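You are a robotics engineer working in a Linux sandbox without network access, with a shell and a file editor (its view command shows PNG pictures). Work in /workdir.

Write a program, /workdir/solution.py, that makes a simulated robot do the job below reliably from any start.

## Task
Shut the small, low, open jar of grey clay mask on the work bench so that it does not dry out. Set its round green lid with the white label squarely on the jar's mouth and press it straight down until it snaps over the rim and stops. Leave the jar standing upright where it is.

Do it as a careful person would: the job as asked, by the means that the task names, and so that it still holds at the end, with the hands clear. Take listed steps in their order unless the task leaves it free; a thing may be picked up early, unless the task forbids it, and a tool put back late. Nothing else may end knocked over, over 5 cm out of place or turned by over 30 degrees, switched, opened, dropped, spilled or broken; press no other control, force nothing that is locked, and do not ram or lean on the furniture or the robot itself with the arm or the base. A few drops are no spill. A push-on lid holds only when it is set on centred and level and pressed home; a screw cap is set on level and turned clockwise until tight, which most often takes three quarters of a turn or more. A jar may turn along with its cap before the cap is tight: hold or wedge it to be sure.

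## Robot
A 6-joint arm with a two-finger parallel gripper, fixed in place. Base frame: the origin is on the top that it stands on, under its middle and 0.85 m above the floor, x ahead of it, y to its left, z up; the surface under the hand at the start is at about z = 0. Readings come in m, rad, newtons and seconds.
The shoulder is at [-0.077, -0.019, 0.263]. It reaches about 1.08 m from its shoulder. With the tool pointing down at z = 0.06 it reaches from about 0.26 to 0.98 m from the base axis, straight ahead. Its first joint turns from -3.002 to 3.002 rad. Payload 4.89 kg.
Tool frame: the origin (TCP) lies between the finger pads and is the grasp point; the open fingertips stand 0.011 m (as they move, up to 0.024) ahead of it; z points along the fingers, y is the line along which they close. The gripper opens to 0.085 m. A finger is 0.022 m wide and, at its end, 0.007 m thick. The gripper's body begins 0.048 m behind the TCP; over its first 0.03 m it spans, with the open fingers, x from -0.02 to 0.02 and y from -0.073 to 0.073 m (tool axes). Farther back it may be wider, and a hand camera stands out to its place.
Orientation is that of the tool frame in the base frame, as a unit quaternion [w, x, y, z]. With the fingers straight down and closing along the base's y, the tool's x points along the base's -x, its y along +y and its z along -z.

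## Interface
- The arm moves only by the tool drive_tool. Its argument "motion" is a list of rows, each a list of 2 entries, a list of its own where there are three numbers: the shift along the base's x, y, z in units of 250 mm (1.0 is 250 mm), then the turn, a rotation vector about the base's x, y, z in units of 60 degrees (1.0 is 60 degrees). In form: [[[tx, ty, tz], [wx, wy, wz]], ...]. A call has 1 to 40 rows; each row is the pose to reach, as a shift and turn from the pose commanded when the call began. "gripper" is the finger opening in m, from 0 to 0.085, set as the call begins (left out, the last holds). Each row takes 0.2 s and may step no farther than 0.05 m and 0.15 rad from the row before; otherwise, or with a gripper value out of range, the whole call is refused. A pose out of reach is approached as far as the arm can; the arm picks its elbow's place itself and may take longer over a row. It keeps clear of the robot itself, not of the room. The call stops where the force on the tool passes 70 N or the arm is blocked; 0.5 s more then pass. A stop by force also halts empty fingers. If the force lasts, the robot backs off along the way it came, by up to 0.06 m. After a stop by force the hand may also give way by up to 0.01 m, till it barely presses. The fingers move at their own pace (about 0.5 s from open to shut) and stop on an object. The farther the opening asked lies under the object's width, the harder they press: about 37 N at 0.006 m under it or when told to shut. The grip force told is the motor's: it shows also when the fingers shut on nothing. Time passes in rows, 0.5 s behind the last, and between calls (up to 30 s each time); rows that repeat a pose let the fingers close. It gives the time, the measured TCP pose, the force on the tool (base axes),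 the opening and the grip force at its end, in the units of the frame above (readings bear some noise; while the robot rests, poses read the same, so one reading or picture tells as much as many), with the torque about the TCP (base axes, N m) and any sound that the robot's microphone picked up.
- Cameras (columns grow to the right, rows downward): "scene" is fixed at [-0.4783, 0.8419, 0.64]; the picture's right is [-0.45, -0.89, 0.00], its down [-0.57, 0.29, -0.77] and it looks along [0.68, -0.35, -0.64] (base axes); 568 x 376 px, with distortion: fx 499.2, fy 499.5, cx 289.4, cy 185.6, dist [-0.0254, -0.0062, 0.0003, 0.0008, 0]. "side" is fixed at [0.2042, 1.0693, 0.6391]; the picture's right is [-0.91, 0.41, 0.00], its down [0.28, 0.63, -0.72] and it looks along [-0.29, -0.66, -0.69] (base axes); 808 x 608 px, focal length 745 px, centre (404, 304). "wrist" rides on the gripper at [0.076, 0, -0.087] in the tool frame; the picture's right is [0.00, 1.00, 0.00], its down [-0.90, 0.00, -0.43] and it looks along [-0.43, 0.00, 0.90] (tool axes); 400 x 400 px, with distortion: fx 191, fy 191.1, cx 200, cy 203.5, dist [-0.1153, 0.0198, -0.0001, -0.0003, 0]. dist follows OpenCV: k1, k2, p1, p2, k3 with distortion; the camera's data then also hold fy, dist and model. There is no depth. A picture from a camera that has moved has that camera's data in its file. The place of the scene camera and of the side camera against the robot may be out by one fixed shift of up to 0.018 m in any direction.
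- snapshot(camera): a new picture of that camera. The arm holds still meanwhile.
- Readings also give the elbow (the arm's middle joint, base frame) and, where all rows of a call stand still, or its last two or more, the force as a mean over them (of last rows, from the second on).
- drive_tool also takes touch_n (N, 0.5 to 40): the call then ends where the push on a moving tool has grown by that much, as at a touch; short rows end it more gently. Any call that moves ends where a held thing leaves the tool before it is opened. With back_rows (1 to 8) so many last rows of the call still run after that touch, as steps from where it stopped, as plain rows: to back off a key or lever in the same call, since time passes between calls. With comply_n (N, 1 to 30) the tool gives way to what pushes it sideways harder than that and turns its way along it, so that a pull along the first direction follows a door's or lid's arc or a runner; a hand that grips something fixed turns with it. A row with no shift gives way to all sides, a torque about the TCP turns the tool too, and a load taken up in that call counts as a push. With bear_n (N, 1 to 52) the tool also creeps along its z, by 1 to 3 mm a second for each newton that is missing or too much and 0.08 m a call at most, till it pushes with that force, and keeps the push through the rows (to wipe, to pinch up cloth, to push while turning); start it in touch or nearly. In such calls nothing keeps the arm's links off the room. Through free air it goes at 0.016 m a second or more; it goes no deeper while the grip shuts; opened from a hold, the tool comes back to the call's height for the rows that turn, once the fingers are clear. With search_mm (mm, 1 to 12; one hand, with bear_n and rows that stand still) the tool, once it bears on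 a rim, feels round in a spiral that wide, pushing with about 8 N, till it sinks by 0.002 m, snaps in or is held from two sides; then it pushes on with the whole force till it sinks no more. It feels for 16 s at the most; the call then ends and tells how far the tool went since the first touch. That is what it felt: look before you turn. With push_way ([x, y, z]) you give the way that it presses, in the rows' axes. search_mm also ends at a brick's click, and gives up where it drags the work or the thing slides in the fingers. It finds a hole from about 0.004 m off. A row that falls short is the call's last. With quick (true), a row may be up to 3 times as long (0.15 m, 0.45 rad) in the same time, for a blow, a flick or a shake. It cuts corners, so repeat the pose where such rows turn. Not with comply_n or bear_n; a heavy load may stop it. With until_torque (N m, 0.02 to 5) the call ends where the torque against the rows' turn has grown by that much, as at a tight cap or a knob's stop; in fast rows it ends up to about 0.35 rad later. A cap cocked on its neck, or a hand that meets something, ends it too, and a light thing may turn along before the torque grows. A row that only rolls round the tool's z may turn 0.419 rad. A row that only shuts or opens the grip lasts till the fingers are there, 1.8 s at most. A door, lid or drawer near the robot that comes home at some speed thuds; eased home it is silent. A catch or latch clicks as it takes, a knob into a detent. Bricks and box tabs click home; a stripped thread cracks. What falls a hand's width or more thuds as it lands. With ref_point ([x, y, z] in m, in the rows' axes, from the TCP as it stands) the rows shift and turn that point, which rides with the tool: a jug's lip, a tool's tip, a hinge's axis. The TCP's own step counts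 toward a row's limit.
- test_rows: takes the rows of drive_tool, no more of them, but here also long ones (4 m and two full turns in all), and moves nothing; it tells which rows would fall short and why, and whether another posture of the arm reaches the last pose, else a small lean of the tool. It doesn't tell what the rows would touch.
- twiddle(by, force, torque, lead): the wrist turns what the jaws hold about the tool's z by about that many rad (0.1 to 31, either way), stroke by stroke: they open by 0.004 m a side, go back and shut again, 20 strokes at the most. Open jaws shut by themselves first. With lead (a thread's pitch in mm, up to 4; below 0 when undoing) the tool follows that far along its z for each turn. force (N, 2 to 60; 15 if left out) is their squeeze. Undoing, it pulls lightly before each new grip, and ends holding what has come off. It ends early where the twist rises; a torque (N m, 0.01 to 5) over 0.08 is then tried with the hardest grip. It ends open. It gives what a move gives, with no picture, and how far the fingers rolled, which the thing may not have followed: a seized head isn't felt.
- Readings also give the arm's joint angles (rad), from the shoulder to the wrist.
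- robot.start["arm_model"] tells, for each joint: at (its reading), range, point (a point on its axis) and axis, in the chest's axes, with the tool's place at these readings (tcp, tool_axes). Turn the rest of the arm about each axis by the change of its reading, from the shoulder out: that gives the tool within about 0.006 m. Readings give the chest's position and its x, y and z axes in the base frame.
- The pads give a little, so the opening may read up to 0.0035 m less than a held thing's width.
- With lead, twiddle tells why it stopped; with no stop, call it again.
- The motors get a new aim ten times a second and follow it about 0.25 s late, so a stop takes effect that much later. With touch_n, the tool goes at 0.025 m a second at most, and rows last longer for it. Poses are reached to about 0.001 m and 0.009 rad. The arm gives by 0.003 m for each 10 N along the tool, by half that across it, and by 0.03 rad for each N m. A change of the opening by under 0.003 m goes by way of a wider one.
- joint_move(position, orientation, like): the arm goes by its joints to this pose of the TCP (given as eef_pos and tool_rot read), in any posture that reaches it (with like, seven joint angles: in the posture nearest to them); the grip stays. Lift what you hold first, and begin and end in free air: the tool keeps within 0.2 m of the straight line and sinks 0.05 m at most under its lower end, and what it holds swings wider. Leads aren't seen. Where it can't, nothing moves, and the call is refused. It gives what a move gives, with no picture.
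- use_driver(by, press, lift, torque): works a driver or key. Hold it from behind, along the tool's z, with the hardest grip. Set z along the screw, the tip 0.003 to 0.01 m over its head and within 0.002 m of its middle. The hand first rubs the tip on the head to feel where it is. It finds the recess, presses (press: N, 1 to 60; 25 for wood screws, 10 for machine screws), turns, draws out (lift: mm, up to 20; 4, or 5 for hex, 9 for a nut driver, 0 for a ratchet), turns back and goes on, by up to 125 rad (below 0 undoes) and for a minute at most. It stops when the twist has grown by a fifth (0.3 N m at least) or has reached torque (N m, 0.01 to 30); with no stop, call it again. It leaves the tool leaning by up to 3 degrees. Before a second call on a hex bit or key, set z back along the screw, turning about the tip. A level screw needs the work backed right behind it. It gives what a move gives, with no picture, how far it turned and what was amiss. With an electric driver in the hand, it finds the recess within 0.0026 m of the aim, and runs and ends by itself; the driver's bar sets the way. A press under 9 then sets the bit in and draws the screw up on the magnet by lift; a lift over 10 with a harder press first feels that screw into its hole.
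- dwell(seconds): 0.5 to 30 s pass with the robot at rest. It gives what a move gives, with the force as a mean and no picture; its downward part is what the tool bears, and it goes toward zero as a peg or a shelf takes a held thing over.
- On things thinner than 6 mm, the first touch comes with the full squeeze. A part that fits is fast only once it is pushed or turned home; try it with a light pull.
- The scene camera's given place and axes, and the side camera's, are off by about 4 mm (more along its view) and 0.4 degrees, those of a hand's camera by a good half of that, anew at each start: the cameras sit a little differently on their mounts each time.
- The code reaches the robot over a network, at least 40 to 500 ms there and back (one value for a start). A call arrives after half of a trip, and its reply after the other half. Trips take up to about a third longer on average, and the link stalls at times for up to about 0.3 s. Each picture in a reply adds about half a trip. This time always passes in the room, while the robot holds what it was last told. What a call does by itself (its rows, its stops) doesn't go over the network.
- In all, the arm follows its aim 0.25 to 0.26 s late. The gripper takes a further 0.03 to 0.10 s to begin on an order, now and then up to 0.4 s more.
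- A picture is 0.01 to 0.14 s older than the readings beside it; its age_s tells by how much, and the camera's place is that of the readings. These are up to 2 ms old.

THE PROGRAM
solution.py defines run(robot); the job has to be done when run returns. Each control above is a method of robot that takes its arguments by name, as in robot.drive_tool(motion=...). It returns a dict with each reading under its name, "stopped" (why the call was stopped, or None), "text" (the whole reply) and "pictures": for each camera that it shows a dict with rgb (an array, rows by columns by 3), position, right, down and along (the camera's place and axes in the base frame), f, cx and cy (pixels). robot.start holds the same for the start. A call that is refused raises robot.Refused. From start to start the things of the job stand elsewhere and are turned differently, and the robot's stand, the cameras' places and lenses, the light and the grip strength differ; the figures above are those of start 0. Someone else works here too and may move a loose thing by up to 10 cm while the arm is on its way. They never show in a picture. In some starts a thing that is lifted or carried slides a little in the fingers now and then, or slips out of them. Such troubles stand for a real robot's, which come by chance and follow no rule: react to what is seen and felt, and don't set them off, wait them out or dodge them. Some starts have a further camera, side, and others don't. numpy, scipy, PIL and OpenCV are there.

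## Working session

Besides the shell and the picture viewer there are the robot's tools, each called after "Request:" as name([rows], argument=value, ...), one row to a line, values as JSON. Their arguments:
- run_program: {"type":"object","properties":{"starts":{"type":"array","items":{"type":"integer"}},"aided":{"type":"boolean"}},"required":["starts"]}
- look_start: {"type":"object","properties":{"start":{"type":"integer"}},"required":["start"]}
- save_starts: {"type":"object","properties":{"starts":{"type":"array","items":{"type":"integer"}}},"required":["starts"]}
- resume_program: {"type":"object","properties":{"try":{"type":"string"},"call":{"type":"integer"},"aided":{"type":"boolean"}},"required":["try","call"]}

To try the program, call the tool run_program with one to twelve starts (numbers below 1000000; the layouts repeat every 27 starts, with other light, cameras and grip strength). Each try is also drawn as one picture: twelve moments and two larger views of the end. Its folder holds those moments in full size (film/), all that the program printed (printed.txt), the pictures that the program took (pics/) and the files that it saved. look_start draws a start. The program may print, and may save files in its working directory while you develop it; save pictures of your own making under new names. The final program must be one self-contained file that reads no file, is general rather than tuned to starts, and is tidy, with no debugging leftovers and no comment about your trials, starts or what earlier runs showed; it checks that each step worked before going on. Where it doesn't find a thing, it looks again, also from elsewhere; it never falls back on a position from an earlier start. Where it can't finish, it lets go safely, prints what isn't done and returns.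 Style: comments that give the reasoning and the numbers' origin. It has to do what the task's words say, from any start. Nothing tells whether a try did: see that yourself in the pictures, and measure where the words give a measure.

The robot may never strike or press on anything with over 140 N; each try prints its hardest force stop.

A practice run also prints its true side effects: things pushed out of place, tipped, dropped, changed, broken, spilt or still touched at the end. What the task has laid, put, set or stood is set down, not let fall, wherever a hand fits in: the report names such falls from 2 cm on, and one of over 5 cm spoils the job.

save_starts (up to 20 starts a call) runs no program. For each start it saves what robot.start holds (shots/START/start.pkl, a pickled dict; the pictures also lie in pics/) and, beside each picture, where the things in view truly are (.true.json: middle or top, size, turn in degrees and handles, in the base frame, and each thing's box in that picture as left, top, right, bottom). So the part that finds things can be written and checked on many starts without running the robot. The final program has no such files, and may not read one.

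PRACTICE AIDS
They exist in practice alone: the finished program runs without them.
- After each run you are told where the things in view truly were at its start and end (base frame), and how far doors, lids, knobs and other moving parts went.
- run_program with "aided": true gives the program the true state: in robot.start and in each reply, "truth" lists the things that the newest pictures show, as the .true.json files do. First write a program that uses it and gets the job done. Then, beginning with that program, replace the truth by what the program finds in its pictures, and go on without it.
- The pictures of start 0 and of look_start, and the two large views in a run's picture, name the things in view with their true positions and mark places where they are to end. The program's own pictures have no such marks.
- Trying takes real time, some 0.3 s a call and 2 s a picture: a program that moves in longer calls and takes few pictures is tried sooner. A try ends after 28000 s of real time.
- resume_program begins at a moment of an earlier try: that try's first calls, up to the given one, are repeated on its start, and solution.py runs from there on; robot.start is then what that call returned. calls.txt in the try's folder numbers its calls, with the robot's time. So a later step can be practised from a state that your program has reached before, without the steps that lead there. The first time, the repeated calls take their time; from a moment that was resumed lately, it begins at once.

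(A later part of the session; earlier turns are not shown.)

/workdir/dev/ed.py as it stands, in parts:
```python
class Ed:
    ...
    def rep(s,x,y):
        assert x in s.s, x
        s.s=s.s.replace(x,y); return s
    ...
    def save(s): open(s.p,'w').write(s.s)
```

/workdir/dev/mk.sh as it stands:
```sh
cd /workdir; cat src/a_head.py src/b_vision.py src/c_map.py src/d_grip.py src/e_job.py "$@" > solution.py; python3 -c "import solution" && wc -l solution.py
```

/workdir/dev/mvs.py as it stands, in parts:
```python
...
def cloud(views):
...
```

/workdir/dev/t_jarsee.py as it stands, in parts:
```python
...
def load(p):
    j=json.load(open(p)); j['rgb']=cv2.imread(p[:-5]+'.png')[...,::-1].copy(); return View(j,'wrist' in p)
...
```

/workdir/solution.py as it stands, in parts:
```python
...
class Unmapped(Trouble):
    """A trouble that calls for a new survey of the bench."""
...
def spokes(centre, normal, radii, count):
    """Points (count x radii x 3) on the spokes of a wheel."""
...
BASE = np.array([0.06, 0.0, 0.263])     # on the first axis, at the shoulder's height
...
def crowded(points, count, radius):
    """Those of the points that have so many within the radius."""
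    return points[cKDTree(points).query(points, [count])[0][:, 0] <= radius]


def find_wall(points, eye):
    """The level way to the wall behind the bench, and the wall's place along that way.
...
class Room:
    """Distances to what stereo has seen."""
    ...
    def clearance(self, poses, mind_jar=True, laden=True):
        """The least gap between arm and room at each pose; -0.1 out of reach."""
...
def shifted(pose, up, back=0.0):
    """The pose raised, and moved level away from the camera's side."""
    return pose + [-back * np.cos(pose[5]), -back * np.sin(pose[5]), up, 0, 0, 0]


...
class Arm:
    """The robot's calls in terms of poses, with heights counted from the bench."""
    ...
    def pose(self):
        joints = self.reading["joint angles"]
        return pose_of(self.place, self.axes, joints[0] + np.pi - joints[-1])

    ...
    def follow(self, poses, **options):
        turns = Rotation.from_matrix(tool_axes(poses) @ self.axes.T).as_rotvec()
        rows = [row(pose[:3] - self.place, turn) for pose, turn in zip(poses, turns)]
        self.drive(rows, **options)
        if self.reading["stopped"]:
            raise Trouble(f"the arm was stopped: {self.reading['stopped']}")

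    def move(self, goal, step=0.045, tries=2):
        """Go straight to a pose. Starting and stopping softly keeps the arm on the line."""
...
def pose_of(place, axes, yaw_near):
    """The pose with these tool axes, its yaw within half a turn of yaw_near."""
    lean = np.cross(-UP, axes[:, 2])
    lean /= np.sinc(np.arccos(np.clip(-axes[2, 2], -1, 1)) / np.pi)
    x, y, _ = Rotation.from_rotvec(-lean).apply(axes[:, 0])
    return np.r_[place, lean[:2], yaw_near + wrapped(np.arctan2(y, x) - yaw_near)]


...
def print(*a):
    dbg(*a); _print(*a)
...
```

View /tmp/v.png

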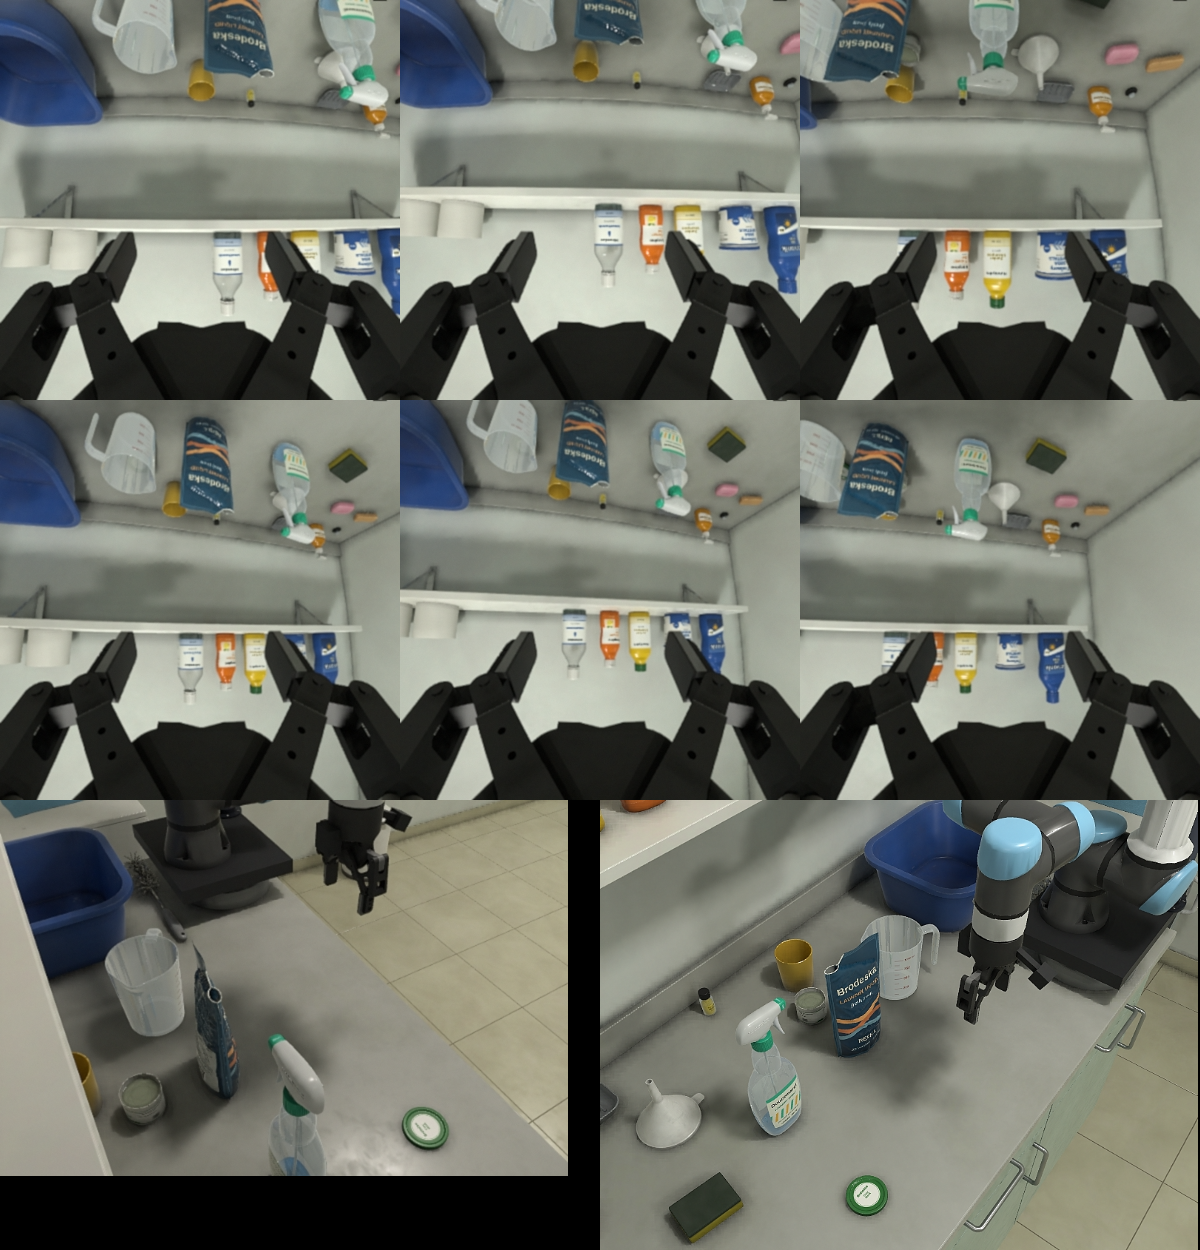

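```bash
cd /workdir; cat > dev/t_shelf.py <<'E'
import sys,pickle,glob,numpy as np
sys.path.insert(0,'/workdir')
import solution as S
from scipy import ndimage
from scipy.spatial.transform import Rotation
np.set_printoptions(precision=3,suppress=True,linewidth=170)
def line(points, eye):
    cells = 0.02 * np.unique(np.round((points - eye)[:, :2] / 0.02), axis=0)
    ways = S.spokes(np.zeros(3), S.UP, np.ones(1), 360)[:, 0, :2]
    steps = np.arange(0.2, 1.2, 0.01)
    lengths = [0.04 * np.histogram(cells @ way, steps)[0] for way in ways]
    lengths = ndimage.gaussian_filter1d(lengths, 1.5)
    k, step = np.unravel_index(lengths.argmax(), lengths.shape)
    return ways[k], eye[:2] @ ways[k] + steps[step], lengths[k, step]
for f in sorted(glob.glob('runs/*/cloud.pkl')):
    d=f[:-10]
    if int(d[5:8])<int(sys.argv[1]): continue
    pts,eye,lids,jars=pickle.load(open(f,'rb')); pts=pts.astype(float)
    pts=pts[(pts[:,2]>0.018)&(np.linalg.norm(pts[:,:2]-S.BASE[:2],axis=1)>0.25)]
    pts=S.crowded(pts,15,0.01)
    low=pts[pts[:,2]<=0.36]; high=S.crowded(pts[pts[:,2]>0.36],100,0.08)
    w,wp,wl=line(low,eye)
    if len(high)<10: print(d,'no high',w,'%.3f %.2f'%(wp,wl)); continue
    s,sp,sl=line(high,eye)
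    e=high[abs(high[:,:2]@s-sp)<0.02]
    al=e[:,:2]@[-s[1],s[0]]
    print(d[5:],'wall',w,'%.3f %.2f'%(wp,wl),'shelf',s,'%.3f %.2f'%(sp,sl),'z',np.percentile(e[:,2],[1,5,50,95]),'along %.2f %.2f'%(al.min(),al.max()),'x',np.percentile(e[:,:2]@s,[1,5,50]),len(e),len(high))
E
python3 dev/t_shelf.py 20; python3 -c "
import pickle
L=pickle.load(open('runs/034_start7003/log.pkl','rb')); print(L[253].keys())"
```

```text
020_start2001 wall [ 0.999 -0.035] 0.561 1.48 shelf [ 1. -0.] 0.421 0.80 z [0.453 0.455 0.467 0.473] along 0.11 1.14 x [0.413 0.415 0.422] 16536 21210
020_start2002 wall [ 0.999 -0.035] 0.569 1.44 shelf [ 1. -0.] 0.409 0.84 z [0.455 0.457 0.466 0.476] along 0.15 1.14 x [0.405 0.412 0.421] 11793 18466
020_start2003 wall [ 0.999 -0.035] 0.567 1.44 shelf [ 1. -0.] 0.417 0.92 z [0.451 0.454 0.468 0.478] along 0.11 1.16 x [0.414 0.416 0.423] 15913 23659
020_start2004 wall [ 0.999 -0.035] 0.566 1.41 shelf [ 1. -0.] 0.416 0.78 z [0.457 0.458 0.469 0.476] along 0.13 1.14 x [0.412 0.415 0.419] 15221 19863
020_start2005 wall [-0. -1.] 0.598 1.15 shelf [ 0.017 -1.   ] 0.430 0.86 z [0.455 0.457 0.466 0.474] along 0.09 1.05 x [0.415 0.42  0.432] 10727 13732
020_start2006 wall [ 0.999 -0.035] 0.563 1.40 shelf [ 1.    -0.017] 0.413 0.84 z [0.457 0.458 0.47  0.478] along 0.11 1.09 x [0.399 0.403 0.411] 15449 20376
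021_start2003 wall [ 0.999 -0.035] 0.566 1.48 shelf [1.    0.017] 0.437 0.93 z [0.451 0.453 0.468 0.476] along 0.08 1.15 x [0.419 0.422 0.435] 17952 22809
021_start2007 wall [ 0.999 -0.035] 0.574 1.40 shelf [ 1. -0.] 0.414 0.86 z [0.455 0.458 0.469 0.478] along 0.10 1.11 x [0.41  0.413 0.419] 16705 20964
021_start2008 wall [ 0.999 -0.035] 0.574 1.37 shelf [ 1. -0.] 0.414 0.88 z [0.455 0.457 0.468 0.475] along 0.09 1.13 x [0.412 0.416 0.42 ] 15416 20042
021_start2009 wall [ 0.999 -0.035] 0.566 1.45 shelf [1.    0.017] 0.427 0.94 z [0.454 0.455 0.467 0.478] along 0.10 1.12 x [0.418 0.421 0.431] 16757 21609
021_start2010 wall [ 0.999 -0.035] 0.556 1.45 shelf [ 1. -0.] 0.417 0.85 z [0.453 0.455 0.468 0.479] along 0.11 1.11 x [0.411 0.413 0.42 ] 20702 25865
021_start2011 wall [ 0.999 -0.035] 0.556 1.47 shelf [ 1. -0.] 0.417 0.87 z [0.452 0.454 0.469 0.479] along 0.12 1.15 x [0.412 0.414 0.42 ] 19156 25452
021_start2012 wall [ 0.999 -0.052] 0.548 1.42 shelf [ 1. -0.] 0.409 0.87 z [0.454 0.456 0.469 0.479] along 0.11 1.11 x [0.407 0.413 0.418] 20231 25325
021_start2013 wall [ 0.999 -0.035] 0.566 1.39 shelf [ 1.    -0.017] 0.406 0.88 z [0.456 0.458 0.468 0.476] along 0.11 1.13 x [0.391 0.398 0.41 ] 14281 18241
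022_start2008 wall [ 0.999 -0.035] 0.569 1.42 shelf [ 1. -0.] 0.409 0.87 z [0.457 0.459 0.469 0.477] along 0.09 1.14 x [0.405 0.411 0.418] 16672 21692
022_start3000 wall [ 0.999 -0.035] 0.554 1.36 shelf [ 1. -0.] 0.404 0.82 z [0.455 0.457 0.466 0.474] along 0.12 1.09 x [0.398 0.405 0.419] 15072 19619
022_start3001 wall [ 0.998 -0.07 ] 0.558 1.32 shelf [ 1. -0.] 0.409 0.93 z [0.455 0.458 0.468 0.478] along 0.15 1.19 x [0.398 0.406 0.42 ] 13911 18161
022_start3002 wall [ 0.999 -0.035] 0.570 1.45 shelf [ 1. -0.] 0.410 0.93 z [0.454 0.456 0.469 0.479] along 0.11 1.16 x [0.411 0.414 0.419] 16686 21904
022_start3003 wall [ 0.999 -0.035] 0.553 1.46 shelf [ 1. -0.] 0.414 0.90 z [0.453 0.455 0.47  0.48 ] along 0.11 1.15 x [0.412 0.414 0.42 ] 17360 25675
022_start3004 wall [-0.017 -1.   ] 0.594 1.28 shelf [-0.017 -1.   ] 0.404 0.83 z [0.456 0.458 0.468 0.475] along 0.11 1.06 x [0.39  0.398 0.411] 11644 14711
022_start3005 wall [ 0.999 -0.035] 0.572 1.39 shelf [1.    0.017] 0.433 0.88 z [0.454 0.456 0.469 0.476] along 0.11 1.14 x [0.421 0.423 0.431] 16863 20982
022_start3006 wall [ 0.999 -0.052] 0.560 1.39 shelf [ 1. -0.] 0.411 0.89 z [0.453 0.455 0.467 0.48 ] along 0.09 1.11 x [0.406 0.412 0.42 ] 20538 24642
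022_start3007 wall [ 1.    -0.017] 0.579 1.41 shelf [ 1. -0.] 0.419 0.87 z [0.455 0.457 0.47  0.48 ] along 0.09 1.12 x [0.408 0.413 0.419] 19905 24124
022_start3008 wall [ 0.999 -0.035] 0.561 1.43 shelf [ 1. -0.] 0.412 0.88 z [0.457 0.459 0.472 0.481] along 0.11 1.16 x [0.411 0.414 0.419] 17268 23593
022_start3009 wall [ 0.999 -0.035] 0.565 1.41 shelf [ 1. -0.] 0.416 0.94 z [0.457 0.459 0.473 0.481] along 0.10 1.18 x [0.415 0.417 0.423] 18106 26368
022_start3010 wall [ 0.999 -0.035] 0.567 1.41 shelf [ 1. -0.] 0.417 0.84 z [0.457 0.459 0.472 0.479] along 0.11 1.13 x [0.412 0.414 0.419] 16355 21131
026_start6004 wall [ 0.999 -0.035] 0.571 1.40 shelf [ 1. -0.] 0.411 0.92 z [0.455 0.457 0.469 0.479] along 0.09 1.19 x [0.403 0.411 0.419] 16359 20112
026_start6030 wall [ 0.999 -0.052] 0.556 1.39 shelf [1.    0.017] 0.427 0.85 z [0.455 0.457 0.468 0.479] along 0.09 1.12 x [0.415 0.419 0.428] 19581 23498
031_start5021 wall [ 0.999 -0.035] 0.560 1.39 shelf [ 1. -0.] 0.410 0.90 z [0.454 0.456 0.469 0.478] along 0.12 1.15 x [0.407 0.412 0.418] 17365 22827
031_start5026 wall [ 0.999 -0.035] 0.572 1.43 shelf [ 1.    -0.017] 0.402 0.91 z [0.456 0.458 0.467 0.476] along 0.16 1.15 x [0.385 0.392 0.409] 13800 18113
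031_start6003 wall [ 0.999 -0.035] 0.572 1.37 shelf [ 1. -0.] 0.413 0.88 z [0.455 0.457 0.469 0.481] along 0.10 1.11 x [0.406 0.411 0.419] 19743 24205
031_start6030 wall [ 0.999 -0.035] 0.566 1.40 shelf [ 1. -0.] 0.417 0.82 z [0.453 0.456 0.467 0.478] along 0.09 1.12 x [0.409 0.413 0.419] 18454 22380
031_start6033 wall [ 0.999 -0.035] 0.562 1.44 shelf [ 1. -0.] 0.423 0.89 z [0.454 0.456 0.47  0.479] along 0.11 1.16 x [0.413 0.415 0.421] 18980 24492
031_start7003 wall [ 0.999 -0.035] 0.570 1.41 shelf [1.    0.017] 0.431 0.90 z [0.453 0.456 0.468 0.478] along 0.06 1.08 x [0.419 0.422 0.43 ] 15783 19584
032_start5026 wall [ 0.999 -0.052] 0.572 1.39 shelf [ 1. -0.] 0.412 0.92 z [0.455 0.458 0.466 0.475] along 0.15 1.13 x [0.395 0.401 0.419] 12243 16448
032_start5027 wall [ 0.999 -0.035] 0.561 1.35 shelf [ 1. -0.] 0.412 0.86 z [0.454 0.456 0.468 0.477] along 0.12 1.09 x [0.408 0.412 0.418] 16796 21745
032_start5028 wall [ 0.999 -0.035] 0.560 1.44 shelf [1.    0.017] 0.431 0.93 z [0.453 0.455 0.468 0.479] along 0.09 1.14 x [0.417 0.42  0.432] 17587 22501
032_start7003 wall [ 0.999 -0.035] 0.570 1.39 shelf [1.    0.017] 0.431 0.92 z [0.453 0.455 0.468 0.478] along 0.06 1.09 x [0.419 0.421 0.431] 16853 20801
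033_start5023 wall [ 0.999 -0.052] 0.557 1.38 shelf [ 1. -0.] 0.408 0.90 z [0.455 0.458 0.467 0.479] along 0.10 1.16 x [0.392 0.402 0.419] 15164 19613
033_start5026 wall [ 0.998 -0.07 ] 0.561 1.41 shelf [ 1. -0.] 0.412 0.92 z [0.455 0.457 0.466 0.475] along 0.15 1.14 x [0.395 0.404 0.42 ] 10980 16060
033_start5027 wall [ 0.999 -0.035] 0.560 1.39 shelf [ 1. -0.] 0.411 0.89 z [0.455 0.457 0.468 0.478] along 0.11 1.14 x [0.408 0.412 0.418] 16925 22301
033_start5029 wall [-0.017 -1.   ] 0.593 1.20 shelf [-0.017 -1.   ] 0.413 0.83 z [0.455 0.458 0.47  0.476] along 0.10 1.06 x [0.398 0.404 0.412] 9711 12879
033_start6030 wall [ 0.999 -0.035] 0.566 1.39 shelf [ 1. -0.] 0.417 0.83 z [0.456 0.457 0.468 0.479] along 0.10 1.13 x [0.408 0.412 0.419] 18603 22431
033_start7003 wall [ 0.999 -0.035] 0.570 1.37 shelf [1.    0.017] 0.431 0.91 z [0.453 0.456 0.469 0.478] along 0.09 1.11 x [0.416 0.421 0.431] 15288 19667
034_start5021 wall [ 0.999 -0.035] 0.560 1.43 shelf [ 1. -0.] 0.411 0.87 z [0.453 0.456 0.468 0.479] along 0.11 1.09 x [0.406 0.411 0.418] 18032 23028
034_start5026 wall [ 0.998 -0.07 ] 0.561 1.40 shelf [ 1. -0.] 0.412 0.88 z [0.454 0.457 0.466 0.476] along 0.15 1.14 x [0.397 0.405 0.421] 13415 18181
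034_start5027 wall [ 0.999 -0.035] 0.560 1.35 shelf [ 1. -0.] 0.411 0.86 z [0.454 0.456 0.468 0.478] along 0.11 1.08 x [0.409 0.412 0.418] 16337 20651
034_start5029 wall [-0.017 -1.   ] 0.593 1.28 shelf [-0. -1.] 0.414 0.83 z [0.456 0.459 0.469 0.476] along 0.10 1.06 x [0.409 0.413 0.42 ] 9904 13490
034_start6030 wall [ 0.999 -0.035] 0.566 1.44 shelf [ 1. -0.] 0.417 0.86 z [0.454 0.456 0.468 0.48 ] along 0.09 1.12 x [0.409 0.412 0.42 ] 19869 23986
034_start7003 wall [ 0.999 -0.035] 0.581 1.28 shelf [ 1.    -0.017] 0.412 0.91 z [0.453 0.456 0.466 0.475] along 0.12 1.21 x [0.395 0.401 0.413] 15104 18468
036_start8103 wall [ 0.999 -0.035] 0.560 1.42 shelf [1.    0.017] 0.432 0.93 z [0.453 0.455 0.469 0.479] along 0.08 1.13 x [0.419 0.421 0.43 ] 16027 20696
036_start8110 wall [ 1.    -0.017] 0.581 1.39 shelf [ 1. -0.] 0.411 0.88 z [0.455 0.457 0.469 0.477] along 0.10 1.12 x [0.41  0.414 0.42 ] 15206 21262
037_start3007 wall [ 1.    -0.017] 0.569 1.39 shelf [ 1. -0.] 0.409 0.87 z [0.456 0.458 0.47  0.48 ] along 0.09 1.12 x [0.408 0.413 0.419] 18579 24515
037_start6004 wall [ 0.999 -0.035] 0.571 1.37 shelf [ 1. -0.] 0.411 0.87 z [0.455 0.457 0.468 0.479] along 0.09 1.05 x [0.404 0.411 0.419] 16853 20891
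037_start7003 wall [ 0.999 -0.035] 0.572 1.32 shelf [ 1. -0.] 0.422 0.99 z [0.452 0.454 0.466 0.475] along 0.12 1.21 x [0.414 0.416 0.424] 14143 18235
037_start8110 wall [ 1.    -0.017] 0.580 1.37 shelf [ 1. -0.] 0.411 0.87 z [0.455 0.458 0.469 0.477] along 0.10 1.12 x [0.411 0.414 0.42 ] 14716 20262
038_start8100 wall [ 0.999 -0.035] 0.561 1.45 shelf [ 1. -0.] 0.412 0.89 z [0.454 0.456 0.468 0.479] along 0.11 1.15 x [0.405 0.411 0.419] 17952 22817
038_start8101 wall [ 0.999 -0.035] 0.560 1.45 shelf [ 1. -0.] 0.410 0.90 z [0.453 0.456 0.469 0.481] along 0.10 1.16 x [0.407 0.412 0.418] 17124 22869
038_start8102 wall [ 0.999 -0.035] 0.565 1.39 shelf [ 1. -0.] 0.416 0.85 z [0.455 0.457 0.469 0.478] along 0.10 1.11 x [0.413 0.414 0.419] 18602 23124
038_start8103 wall [ 0.999 -0.035] 0.560 1.40 shelf [1.    0.017] 0.431 0.95 z [0.453 0.455 0.469 0.479] along 0.08 1.14 x [0.419 0.422 0.431] 15368 20277
038_start8107 wall [ 0.017 -1.   ] 0.621 1.22 shelf [-0.017 -1.   ] 0.408 0.83 z [0.455 0.457 0.467 0.477] along 0.11 1.07 x [0.392 0.399 0.411] 12513 15116
038_start8109 wall [ 0.999 -0.052] 0.563 1.33 shelf [ 1. -0.] 0.414 0.91 z [0.455 0.457 0.469 0.479] along 0.09 1.18 x [0.411 0.415 0.421] 16836 21832
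038_start8110 wall [ 1.    -0.017] 0.580 1.38 shelf [ 1. -0.] 0.411 0.92 z [0.455 0.458 0.47  0.479] along 0.10 1.19 x [0.41  0.413 0.42 ] 15777 21933
038_start8112 wall [ 0.999 -0.035] 0.557 1.43 shelf [ 1. -0.] 0.418 0.88 z [0.452 0.454 0.468 0.479] along 0.10 1.17 x [0.412 0.414 0.421] 18684 24274
040_start6004 wall [ 0.999 -0.035] 0.571 1.45 shelf [ 1. -0.] 0.411 0.87 z [0.454 0.457 0.468 0.478] along 0.09 1.05 x [0.403 0.411 0.419] 16104 19965
040_start8101 wall [ 0.999 -0.052] 0.539 1.37 shelf [ 1. -0.] 0.410 0.95 z [0.453 0.455 0.469 0.48 ] along 0.09 1.17 x [0.405 0.409 0.419] 18215 23316
040_start8104 wall [ 0.999 -0.035] 0.563 1.49 shelf [ 1. -0.] 0.413 0.89 z [0.454 0.456 0.47  0.48 ] along 0.10 1.17 x [0.409 0.414 0.42 ] 19830 25594
040_start8107 wall [-0.052 -0.999] 0.570 1.31 shelf [-0.017 -1.   ] 0.403 0.87 z [0.456 0.458 0.469 0.481] along 0.06 1.06 x [0.395 0.401 0.412] 16807 21014
040_start8109 wall [ 0.999 -0.035] 0.573 1.37 shelf [ 1. -0.] 0.414 0.86 z [0.456 0.458 0.47  0.477] along 0.10 1.18 x [0.411 0.415 0.42 ] 14822 19233
040_start8112 wall [ 0.999 -0.035] 0.557 1.43 shelf [ 1. -0.] 0.417 0.91 z [0.454 0.456 0.469 0.479] along 0.11 1.17 x [0.406 0.411 0.418] 17739 22921
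dict_keys(['stopped', 'text', 'time', 'eef_pos', 'tool_rot', 'contact_force', 'wrist_torque', 'opening', 'finger_force', 'joint angles', 'elbow', "joints allow a turn about the tool's z of", 'the forearm leant on something, up to 57 N', 'chest position', 'chest axes', 'hardest press of base, trunk or arm so far', 'truth', 'pictures', 'call', 'args', 'stack', 'state'])
```

```bash
cd /workdir; cat dev/ed.py; python3 - <<'E'
import sys; sys.path.insert(0,'dev')
from ed import Ed
e=Ed('c_map')
e.rep('''def find_wall(points, eye):
    """The level way to the wall behind the bench, and the wall's place along that way.

    Of a plain wall stereo sees only the foot: a line of points over 1 m long, which
    no row of loose things is. Without such a line the wall is infinitely far.
    """
''','''def long_edge(points, eye, length):
    """The level way to the longest straight line among the points, and the line's place
    along that way; infinitely far if it is not of that length."""
''')
e.rep("if lengths[k, step] > 1.0 else np.inf","if lengths[k, step] > length else np.inf")
e.rep('''        # What hangs higher, like a shelf, is large and shows only its front: fill in behind it.
        low = points[points[:, 2] <= self.TALLEST]
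        high = crowded(points[points[:, 2] > self.TALLEST], 100, 0.08)
        behind = (high - eye) * [1, 1, 0]
        behind /= np.linalg.norm(behind, axis=1, keepdims=True)
        self.to_wall, self.wall = find_wall(low, eye)
''','''        # Of a plain wall only the foot shows: a line over 1 m long, as no row of loose things is.
        low = points[points[:, 2] <= self.TALLEST]
        self.to_wall, self.wall = long_edge(low, eye, 1.0)
        # What hangs higher, like a shelf, is large and shows only its front. That runs on
        # past the pictures' edge, to where the forearm is: lengthen it, and fill in behind it.
        high = crowded(points[points[:, 2] > self.TALLEST], 100, 0.08)
        way, place = long_edge(high, eye, 0.5)
        front, along = high[abs(high[:, :2] @ way - place) < 0.02], np.array([-way[1], way[0], 0])
        high = np.r_[high, front + 0.3 * along, front - 0.3 * along]
        behind = (high - eye) * [1, 1, 0]
        behind /= np.linalg.norm(behind, axis=1, keepdims=True)
''')
e.save()
e=Ed('e_job')
e.rep('''        self.follow(start + (goal - start) * shares)
''','''        was_free = not self.leans
        self.follow(start + (goal - start) * shares)
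        if was_free and self.leans:
            self.follow(goal + (start - goal) * shares)
            raise Unmapped("the arm has met something that the map does not show")
''')
e.rep('''    def view(self, camera="wrist"):
''','''    @property
    def leans(self):
        """Whether a link has touched the room in the last call; that stops no move."""
        return "leant on" in self.reading["text"]

    def view(self, camera="wrist"):
''')
e.save()
E
python3 -c "
import pickle
L=pickle.load(open('runs/034_start7003/log.pkl','rb')); print(L[0].keys()); print(repr(L[0].get('text'))[:300])"
sh dev/mk.sh dev/footer.py
cat > dev/t_shelf2.py <<'E'
import sys,pickle,glob,numpy as np,time
sys.path.insert(0,'/workdir')
import solution as S
from scipy.spatial.transform import Rotation
le=S.long_edge
for f in sorted(glob.glob('runs/*/cloud.pkl')):
    d=f[:-10]
    if int(d[5:8])<int(sys.argv[1]): continue
    pts,eye,lids,jars=pickle.load(open(f,'rb')); pts=pts.astype(float)
    if not lids or not jars: continue
    t=time.time(); S.long_edge=le; new=S.Room(pts,eye,lids,jars); t=time.time()-t
    S.long_edge=lambda p,e,l: le(p,e,l if l>0.9 else 9); old=S.Room(pts,eye,lids,jars)
    L=pickle.load(open(d+'/log.pkl','rb')); P=[];I=[]
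    for i,r in enumerate(L):
        if r.get('call')!='drive_tool': continue
        ax=Rotation.from_quat(np.roll(r['tool_rot'],-1)).as_matrix(); j=r['joint angles']
        P.append(S.pose_of(np.array(r['eef_pos']),ax,j[0]+np.pi-j[-1])); I.append(i)
    P=np.array(P); a=old.clearance(P,False,False); b=new.clearance(P,False,False)
    m=(b<a-0.001)&(b<0.03)
    print(d[5:],'%.1fs'%t,[(I[k],round(a[k]*1000),round(b[k]*1000)) for k in np.nonzero(m)[0]][:8])
E
python3 dev/t_shelf2.py 20
```

```text
class Ed:
    def __init__(s,name): s.p=f'/workdir/src/{name}.py'; s.s=open(s.p).read()
    def rep(s,x,y):
        assert x in s.s, x
        s.s=s.s.replace(x,y); return s
    def between(s,x,y,new):
        a=s.s.index(x); b=s.s.index(y,a) if y else len(s.s)
        s.s=s.s[:a]+new+s.s[b:]; return s
    def save(s): open(s.p,'w').write(s.s)
dict_keys(['stopped', 'text', 'time', 'eef_pos', 'tool_rot', 'contact_force', 'wrist_torque', 'opening', 'finger_force', 'joint angles', 'elbow', 'chest position', 'chest axes', 'truth', 'pictures', 'arm_model'])
'time: 0.0\neef_pos: [-0.0044, 0.4854, 0.2579]\ntool_rot: [0.0, 0.0, 1.0, 0.0]\ncontact_force: [0.0, 0.0, 0.3]\nwrist_torque: [0.03, -0.02, 0.06]\nopening: 0.0851\nfinger_force: 0.1\njoint angles: [1.426, 0.063, 0.0, 2.005, 2.068, 1.571, 1.426]\nelbow: [0.0565, 0.0284, 0.6872]\nchest position: [0.00
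1496 solution.py
020_start2001 1.1s []
020_start2002 1.2s []
020_start2003 1.1s []
020_start2004 1.3s []
020_start2005 0.8s []
020_start2006 1.0s []
021_start2003 1.2s []
021_start2007 1.2s [(51, 33, 28)]
021_start2008 1.2s []
021_start2009 1.1s []
021_start2010 1.2s []
021_start2011 1.1s []
021_start2012 1.1s []
021_start2013 1.1s []
022_start2008 1.2s [(53, 30, 25), (56, 24, 22), (68, 25, 23), (72, 27, 22), (73, 27, 22), (75, 10, 5)]
022_start3000 0.9s []
022_start3001 1.0s []
022_start3002 1.0s []
022_start3003 1.2s [(2, 32, 27)]
022_start3004 0.9s []
022_start3005 1.0s []
022_start3006 1.3s []
022_start3007 1.2s []
022_start3008 1.1s []
022_start3009 1.2s []
022_start3010 0.9s []
026_start6004 1.1s [(50, 35, 29), (51, 34, 28), (54, 32, 30), (57, 28, 21), (58, 29, 28), (65, 30, 23), (66, 29, 22), (68, 29, 22)]
026_start6030 1.3s [(55, 22, 20), (56, 33, 28), (62, 27, 25), (63, 23, 21), (65, 24, 22), (67, 32, 30), (69, 31, 29)]
031_start5021 1.1s []
031_start5026 1.1s []
031_start6003 1.3s [(52, 27, 22)]
031_start6030 1.4s []
031_start6033 1.2s []
031_start7003 1.1s []
032_start5026 0.9s []
032_start5027 1.0s []
032_start5028 1.1s []
032_start7003 1.0s []
033_start5023 1.1s []
033_start5026 0.9s []
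033_start5027 1.0s []
033_start5029 0.8s []
033_start6030 1.3s [(69, 27, 21)]
033_start7003 1.1s []
034_start5021 1.0s []
034_start5026 1.1s []
034_start5027 0.9s []
034_start5029 0.9s []
034_start6030 1.3s [(56, 25, 20), (57, 33, 28), (65, 24, 18), (67, 24, 18), (68, 25, 19), (69, 34, 28), (71, 32, 29), (73, 33, 27)]
034_start7003 1.2s [(252, 17, -7), (253, 0, -17), (255, -1, -18), (256, -1, -18), (257, 10, -10), (258, 36, 25), (259, 34, 29)]
036_start8103 1.0s []
036_start8110 1.1s [(77, 22, 21)]
037_start3007 1.2s [(64, 36, 29), (85, 20, 18)]
037_start6004 1.2s [(65, 28, 20), (66, 28, 27), (73, 29, 22), (74, 30, 23), (76, 30, 23), (77, 28, 21), (78, 28, 25), (80, 30, 24)]
037_start7003 1.2s [(116, 28, 23), (117, 18, 16), (120, 18, 16), (121, 18, 16)]
037_start8110 1.3s [(60, 32, 26), (62, 33, 28), (83, 16, 12)]
038_start8100 1.0s []
038_start8101 1.2s [(106, 30, 28)]
038_start8102 1.1s []
038_start8103 0.9s []
038_start8107 0.9s []
038_start8109 1.1s []
038_start8110 1.3s []
038_start8112 1.1s []
040_start6004 1.2s [(66, 27, 22), (67, 34, 28), (70, 35, 30), (71, 35, 30), (77, 30, 24), (78, 27, 21), (80, 27, 21), (81, 26, 20)]
040_start8101 1.2s [(38, 39, 26)]
040_start8104 1.2s []
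040_start8107 1.1s []
040_start8109 1.2s []
040_start8112 1.2s []
```

```bash
cd /workdir; cat > dev/t_lean.py <<'E'
import sys,pickle,numpy as np
sys.path.insert(0,'/workdir')
import solution as S
from scipy.spatial.transform import Rotation
L=pickle.load(open('runs/034_start7003/log.pkl','rb'))
class Mock:
    def __init__(s): s.start=dict(L[251]); s.r=s.start
    def drive_tool(s,motion,**k):
        p0=np.array(s.r['eef_pos']); R0=Rotation.from_quat(np.roll(s.r['tool_rot'],-1))
        M=np.array(motion); steps=np.diff(np.r_[np.zeros((1,2,3)),M],axis=0)
        assert np.linalg.norm(steps[:,0],axis=1).max()*.25<.05 and np.linalg.norm(steps[:,1],axis=1).max()*np.pi/3<.15
        P=p0+M[:,0]*.25; R=Rotation.from_rotvec(M[-1,1]*np.pi/3)*R0
        s.r=dict(s.r,eef_pos=P[-1].tolist(),tool_rot=np.roll(R.as_quat(),1).tolist(),text='the forearm leant on something' if min(P[:,1].min(),p0[1])<0.32 else '')
        print(' drive to',P[-1].round(3),repr(s.r['text'])); return s.r
a=S.Arm(Mock()); p=a.pose; print(p.round(3))
try: a.move(np.array([0.437,0.314,0.108,0.211,0.228,5.942]))
except S.Unmapped as e: print('raised',e)
print(a.pose.round(3)); a.move(S.shifted(a.pose,0.05)); print(a.leans)
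E
python3 dev/t_lean.py; sh dev/mk.sh dev/footer.py dev/drop.py
```

```text
[ 0.437  0.358  0.12   0.35  -0.143  6.155]
 drive to [0.437 0.314 0.108] 'the forearm leant on something'
 drive to [0.437 0.358 0.12 ] 'the forearm leant on something'
raised the arm has met something that the map does not show
[ 0.437  0.358  0.12   0.35  -0.143  6.155]
 drive to [0.437 0.358 0.17 ] ''
False
1524 solution.py
```

Request:
run_program(starts=[8100,8103,8104,8107,8108,8111], aided=true)

```text
start 8100: the program ran to its end; ended at 249 s after 126 calls; force stops 0; side effects: none; picture: runs/041_start8100/film.png
truly, at the start (base frame, m): clay mask jar middle [0.04, 0.659, 0.025], turned -40.0 degrees; open refill pouch middle [0.25, 0.57, 0.126], turned 82.0 degrees; spray nozzle middle [0.24, 0.752, 0.27], turned to 90.0 degrees (shut 0.0, open 90.0); trigger middle [0.24, 0.767, 0.238], turned to -0.0 degrees (shut 0.0, open 19.0); measuring jug middle [0.29, 0.38, 0.073], turned -120.0 degrees; spray head middle [0.24, 0.8, 0.149], turned -90.0 degrees; spray bottle middle [0.24, 0.8, 0.119], turned -90.0 degrees
truly, at the end (base frame, m): clay mask jar middle [0.04, 0.659, 0.025], turned -39.0 degrees; lid middle [0.04, 0.659, 0.048], turned -80.0 degrees; spray nozzle middle [0.24, 0.752, 0.27], turned to 90.0 degrees (shut 0.0, open 90.0); trigger middle [0.24, 0.767, 0.238], turned to -0.0 degrees (shut 0.0, open 19.0); spray head middle [0.24, 0.8, 0.149], turned -90.0 degrees; open refill pouch middle [0.25, 0.57, 0.126], turned 82.0 degrees; spray bottle middle [0.24, 0.8, 0.119], turned -90.0 degrees; middle bench drawer middle [0.071, 0.63, -0.138], slid to 0.0 (shut 0.0, open 0.34); measuring jug middle [0.29, 0.38, 0.073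], turned -120.0 degrees; vial cap middle [0.42, 0.746, 0.054], turned -90.0 degrees; scouring sponge middle [0.21, 1.0, 0.015]; oil vial middle [0.42, 0.746, 0.029], turned -90.0 degrees
truly, parts that move: spray nozzle turns from 0 (shut) to 90 (open) degrees: 90 at the start, 90 to 90 on the way, 90 at the end; trigger turns from 0 (shut) to 19 (open) degrees: -0 at the start, -0 to -0 on the way, -0 at the end; shower gel bottle flip lid turns from 0 (shut) to 150 (open) degrees: -0 at the start, -0 to -0 on the way, -0 at the end; junior shampoo bottle flip lid turns from 0 (shut) to 150 (open) degrees: -0 at the start, -0 to -0 on the way, -0 at the end; middle bench drawer slides from 0 (shut) to 340 (open) mm: 0 at the start, 0 to 0 on the way, 0 at the end
DROP 0.034 [(array([-0.024,  0.101,  0.005]), 180)]
Trouble: dropped.
The jar is shut.

start 8103: the program ran to its end; ended at 216 s after 137 calls; force stops 0; side effects: none; picture: runs/041_start8103/film.png
truly, at the start (base frame, m): clay mask jar middle [0.109, 0.501, 0.025], turned 65.0 degrees; spray nozzle middle [0.24, 0.752, 0.27], turned to 90.0 degrees (shut 0.0, open 90.0); trigger middle [0.24, 0.766, 0.238], turned to -0.0 degrees (shut 0.0, open 19.0); spray head middle [0.24, 0.799, 0.149], turned -90.0 degrees; open refill pouch middle [0.25, 0.57, 0.126], turned 82.0 degrees; spray bottle middle [0.24, 0.8, 0.119], turned -90.0 degrees; measuring jug middle [0.29, 0.38, 0.073], turned -120.0 degrees; lid middle [0.02, 0.82, 0.005], turned -90.0 degrees; vial cap middle [0.42, 0.662, 0.054], turned -90.0 degrees; oil vial middle [0.42, 0.662, 0.029], turned -90.0 degrees
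truly, at the end (base frame, m): clay mask jar middle [0.109, 0.501, 0.025], turned 65.0 degrees; lid middle [0.109, 0.501, 0.048], turned -123.0 degrees; open refill pouch middle [0.25, 0.57, 0.126], turned 82.0 degrees; measuring jug middle [0.29, 0.38, 0.073], turned -120.0 degrees; spray nozzle middle [0.24, 0.752, 0.27], turned to 90.0 degrees (shut 0.0, open 90.0); trigger middle [0.24, 0.766, 0.238], turned to -0.0 degrees (shut 0.0, open 19.0); spray head middle [0.24, 0.799, 0.149], turned -90.0 degrees; spray bottle middle [0.24, 0.8, 0.119], turned -90.0 degrees; vial cap middle [0.42, 0.662, 0.054], turned -90.0 degrees; oil vial middle [0.42, 0.662, 0.029], turned -90.0 degrees; plastic tumbler middle [0.47, 0.52, 0.046], turned -90.0 degrees
truly, parts that move: spray nozzle turns from 0 (shut) to 90 (open) degrees: 90 at the start, 90 to 90 on the way, 90 at the end; trigger turns from 0 (shut) to 19 (open) degrees: -0 at the start, -0 to -0 on the way, -0 at the end; shower gel bottle flip lid turns from 0 (shut) to 150 (open) degrees: -0 at the start, -0 to -0 on the way, -0 at the end; junior shampoo bottle flip lid turns from 0 (shut) to 150 (open) degrees: -0 at the start, -0 to -0 on the way, -0 at the end
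DROP 0.030 [(array([-0.039,  0.104,  0.005]), 180)]
Trouble: dropped.
Trouble: the lid has slipped out of the fingers.
The jar is shut.

start 8104: the program ran to its end; ended at 212 s after 141 calls; force stops 0; side effects: none; picture: runs/041_start8104/film.png
truly, at the start (base frame, m): clay mask jar middle [-0.009, 0.555, 0.025], turned -155.0 degrees; open refill pouch middle [0.25, 0.62, 0.126], turned 82.0 degrees; spray nozzle middle [0.24, 0.802, 0.27], turned to 90.0 degrees (shut 0.0, open 90.0); lid middle [0.02, 0.87, 0.005], turned -90.0 degrees; trigger middle [0.24, 0.816, 0.238], turned to -0.0 degrees (shut 0.0, open 19.0)
truly, at the end (base frame, m): clay mask jar middle [-0.008, 0.556, 0.025], turned -155.0 degrees; lid middle [-0.008, 0.556, 0.048], turned -98.0 degrees; open refill pouch middle [0.25, 0.62, 0.126], turned 82.0 degrees; spray nozzle middle [0.24, 0.802, 0.27], turned to 90.0 degrees (shut 0.0, open 90.0); measuring jug middle [0.29, 0.43, 0.073], turned -120.0 degrees; spray head middle [0.24, 0.849, 0.149], turned -90.0 degrees; spray bottle middle [0.24, 0.85, 0.119], turned -90.0 degrees
truly, parts that move: spray nozzle turns from 0 (shut) to 90 (open) degrees: 90 at the start, 90 to 90 on the way, 90 at the end; trigger turns from 0 (shut) to 19 (open) degrees: -0 at the start, -0 to -0 on the way, -0 at the end; middle bench drawer slides from 0 (shut) to 340 (open) mm: 0 at the start, 0 to 0 on the way, 0 at the end; left bench drawer slides from 0 (shut) to 340 (open) mm: 0 at the start, 0 to 0 on the way, 0 at the end
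DROP 0.030 [(array([0.007, 0.092, 0.005]), 180)]
Trouble: dropped.
The jar is shut.

start 8107: the program ran to its end; ended at 191 s after 131 calls; force stops 0; side effects: none; picture: runs/041_start8107/film.png
truly, at the start (base frame, m): clay mask jar middle [0.752, 0.051, 0.025], turned -52.0 degrees; lid middle [0.62, -0.02, 0.005], turned 180.0 degrees; spray nozzle middle [0.552, -0.24, 0.27], turned to 90.0 degrees (shut 0.0, open 90.0); trigger middle [0.566, -0.24, 0.238], turned to -0.0 degrees (shut 0.0, open 19.0); spray head middle [0.599, -0.24, 0.149], turned 180.0 degrees; spray bottle middle [0.6, -0.24, 0.119], turned 180.0 degrees; open refill pouch middle [0.37, -0.25, 0.126], turned -8.0 degrees; middle bench drawer middle [0.43, -0.072, -0.138], slid to 0.0 (shut 0.0, open 0.34)
truly, at the end (base frame, m): clay mask jar middle [0.753, 0.051, 0.025], turned -52.0 degrees; lid middle [0.753, 0.051, 0.048], turned -142.0 degrees; spray head middle [0.599, -0.24, 0.149], turned 180.0 degrees; trigger middle [0.566, -0.24, 0.238], turned to -0.0 degrees (shut 0.0, open 19.0); scouring sponge middle [0.8, -0.21, 0.015]; spray nozzle middle [0.552, -0.24, 0.27], turned to 90.0 degrees (shut 0.0, open 90.0); spray bottle middle [0.6, -0.24, 0.119], turned 180.0 degrees; left bench drawer middle [0.957, -0.072, -0.138], slid to 0.0 (shut 0.0, open 0.34)
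truly, parts that move: spray nozzle turns from 0 (shut) to 90 (open) degrees: 90 at the start, 90 to 90 on the way, 90 at the end; trigger turns from 0 (shut) to 19 (open) degrees: -0 at the start, -0 to -0 on the way, -0 at the end; middle bench drawer slides from 0 (shut) to 340 (open) mm: 0 at the start, 0 to 0 on the way, 0 at the end; left bench drawer slides from 0 (shut) to 340 (open) mm: 0 at the start, 0 to 0 on the way, 0 at the end
DROP 0.031 [(array([-0.092, -0.053,  0.005]), 180)]
Trouble: dropped.
The jar is shut.

start 8108: the program ran to its end; ended at 419 s after 248 calls; force stops 0; side effects: none; picture: runs/041_start8108/film.png
truly, at the start (base frame, m): clay mask jar middle [0.128, 0.467, 0.025], turned 40.0 degrees; open refill pouch middle [0.25, 0.57, 0.126], turned 82.0 degrees; spray nozzle middle [0.24, 0.752, 0.27], turned to 90.0 degrees (shut 0.0, open 90.0); trigger middle [0.24, 0.766, 0.238], turned to -0.0 degrees (shut 0.0, open 19.0); measuring jug middle [0.29, 0.38, 0.073], turned -120.0 degrees; spray head middle [0.24, 0.799, 0.149], turned -90.0 degrees; lid middle [0.02, 0.82, 0.005], turned -90.0 degrees; spray bottle middle [0.24, 0.8, 0.119], turned -90.0 degrees; middle bench drawer middle [0.072, 0.63, -0.138], slid to 0.0 (shut 0.0, open 0.34)
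truly, at the end (base frame, m): clay mask jar middle [0.128, 0.467, 0.025], turned 40.0 degrees; lid middle [0.043, 0.915, 0.005], turned 110.0 degrees; scouring sponge middle [0.21, 1.0, 0.015]; spray bottle middle [0.24, 0.8, 0.119], turned -90.0 degrees; spray head middle [0.24, 0.799, 0.149], turned -90.0 degrees; trigger middle [0.24, 0.766, 0.238], turned to -0.0 degrees (shut 0.0, open 19.0); spray nozzle middle [0.24, 0.752, 0.27], turned to 90.0 degrees (shut 0.0, open 90.0); left bench drawer middle [0.072, 1.157, -0.138], slid to 0.0 (shut 0.0, open 0.34); funnel middle [0.4, 0.92, 0.063], turned -90.0 degrees; middle bench drawer middle [0.072, 0.63, -0.138], slid to 0.0 (shut 0.0, open 0.34); open refill pouch middle [0.25, 0.57, 0.126], turned 82.0 degrees; bar of soap middle [0.36, 1.16, 0.015], turned -75.0 degrees
truly, parts that move: spray nozzle turns from 0 (shut) to 90 (open) degrees: 90 at the start, 90 to 90 on the way, 90 at the end; trigger turns from 0 (shut) to 19 (open) degrees: -0 at the start, -0 to -0 on the way, -0 at the end; middle bench drawer slides from 0 (shut) to 340 (open) mm: 0 at the start, 0 to 0 on the way, 0 at the end; shower gel bottle flip lid turns from 0 (shut) to 150 (open) degrees: -0 at the start, -0 to -0 on the way, -0 at the end; junior shampoo bottle flip lid turns from 0 (shut) to 150 (open) degrees: -0 at the start, -0 to -0 on the way, -0 at the end; left bench drawer slides from 0 (shut) to 340 (open) mm: 0 at the start, 0 to 0 on the way, 0 at the end; right bench drawer slides from 0 (shut) to 340 (open) mm: 0 at the start, 0 to 0 on the way, 0 at the end; soap dispenser pump slides from 0 (shut) to 13 (open) mm: -0 at the start, -0 to -0 on the way, -0 at the end
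Trouble: the lid has slipped out of the fingers.
DROP 0.035 [(array([-0.038,  0.109,  0.005]), 180)]
Trouble: dropped.
Trouble: the lid has slipped out of the fingers.
Trouble: the arm fell short of a pose.
Trouble: the arm fell short of a pose.
Trouble: the arm fell short of a pose.
Trouble: the arm fell short of a pose.
Trouble: the arm fell short of a pose.
Not done: the lid is not pressed home on the jar.

start 8111: the program ran to its end; ended at 242 s after 129 calls; force stops 0; side effects: none; picture: runs/041_start8111/film.png
truly, at the start (base frame, m): clay mask jar middle [0.107, 0.713, 0.025], turned -141.0 degrees; open refill pouch middle [0.25, 0.57, 0.126], turned 82.0 degrees; measuring jug middle [0.29, 0.38, 0.073], turned -120.0 degrees; spray nozzle middle [0.24, 0.752, 0.27], turned to 90.0 degrees (shut 0.0, open 90.0); trigger middle [0.24, 0.766, 0.238], turned to -0.0 degrees (shut 0.0, open 19.0); spray head middle [0.24, 0.799, 0.149], turned -90.0 degrees; spray bottle middle [0.24, 0.8, 0.119], turned -90.0 degrees; vial cap middle [0.42, 0.646, 0.054], turned -90.0 degrees; oil vial middle [0.42, 0.646, 0.029], turned -90.0 degrees; plastic tumbler middle [0.47, 0.52, 0.046], turned -90.0 degrees; middle bench drawer middle [0.072, 0.63, -0.138], slid to 0.0 (shut 0.0, open 0.34); lid middle [0.02, 0.82, 0.005], turned -90.0 degrees
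truly, at the end (base frame, m): clay mask jar middle [0.107, 0.714, 0.025], turned -140.0 degrees; spray nozzle middle [0.24, 0.752, 0.27], turned to 90.0 degrees (shut 0.0, open 90.0); trigger middle [0.24, 0.766, 0.238], turned to -0.0 degrees (shut 0.0, open 19.0); spray head middle [0.24, 0.799, 0.149], turned -90.0 degrees; lid middle [0.107, 0.714, 0.048], turned -152.0 degrees; spray bottle middle [0.24, 0.8, 0.119], turned -90.0 degrees; open refill pouch middle [0.25, 0.57, 0.126], turned 82.0 degrees; scouring sponge middle [0.21, 1.0, 0.015]; vial cap middle [0.42, 0.646, 0.054], turned -90.0 degrees; middle bench drawer middle [0.072, 0.63, -0.138], slid to 0.0 (shut 0.0, open 0.34); oil vial middle [0.42, 0.646, 0.029], turned -90.0 degrees; funnel middle [0.4, 0.92, 0.063], turned -90.0 degrees; measuring jug middle [0.29, 0.38, 0.073], turned -120.0 degrees
truly, parts that move: spray nozzle turns from 0 (shut) to 90 (open) degrees: 90 at the start, 90 to 90 on the way, 90 at the end; trigger turns from 0 (shut) to 19 (open) degrees: -0 at the start, -0 to -0 on the way, -0 at the end; middle bench drawer slides from 0 (shut) to 340 (open) mm: 0 at the start, 0 to 0 on the way, 0 at the end; shower gel bottle flip lid turns from 0 (shut) to 150 (open) degrees: -0 at the start, -0 to -0 on the way, -0 at the end; junior shampoo bottle flip lid turns from 0 (shut) to 150 (open) degrees: -0 at the start, -0 to -0 on the way, -0 at the end
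DROP 0.034 [(array([-0.077,  0.086,  0.005]), 180)]
Trouble: dropped.
The jar is shut.
```

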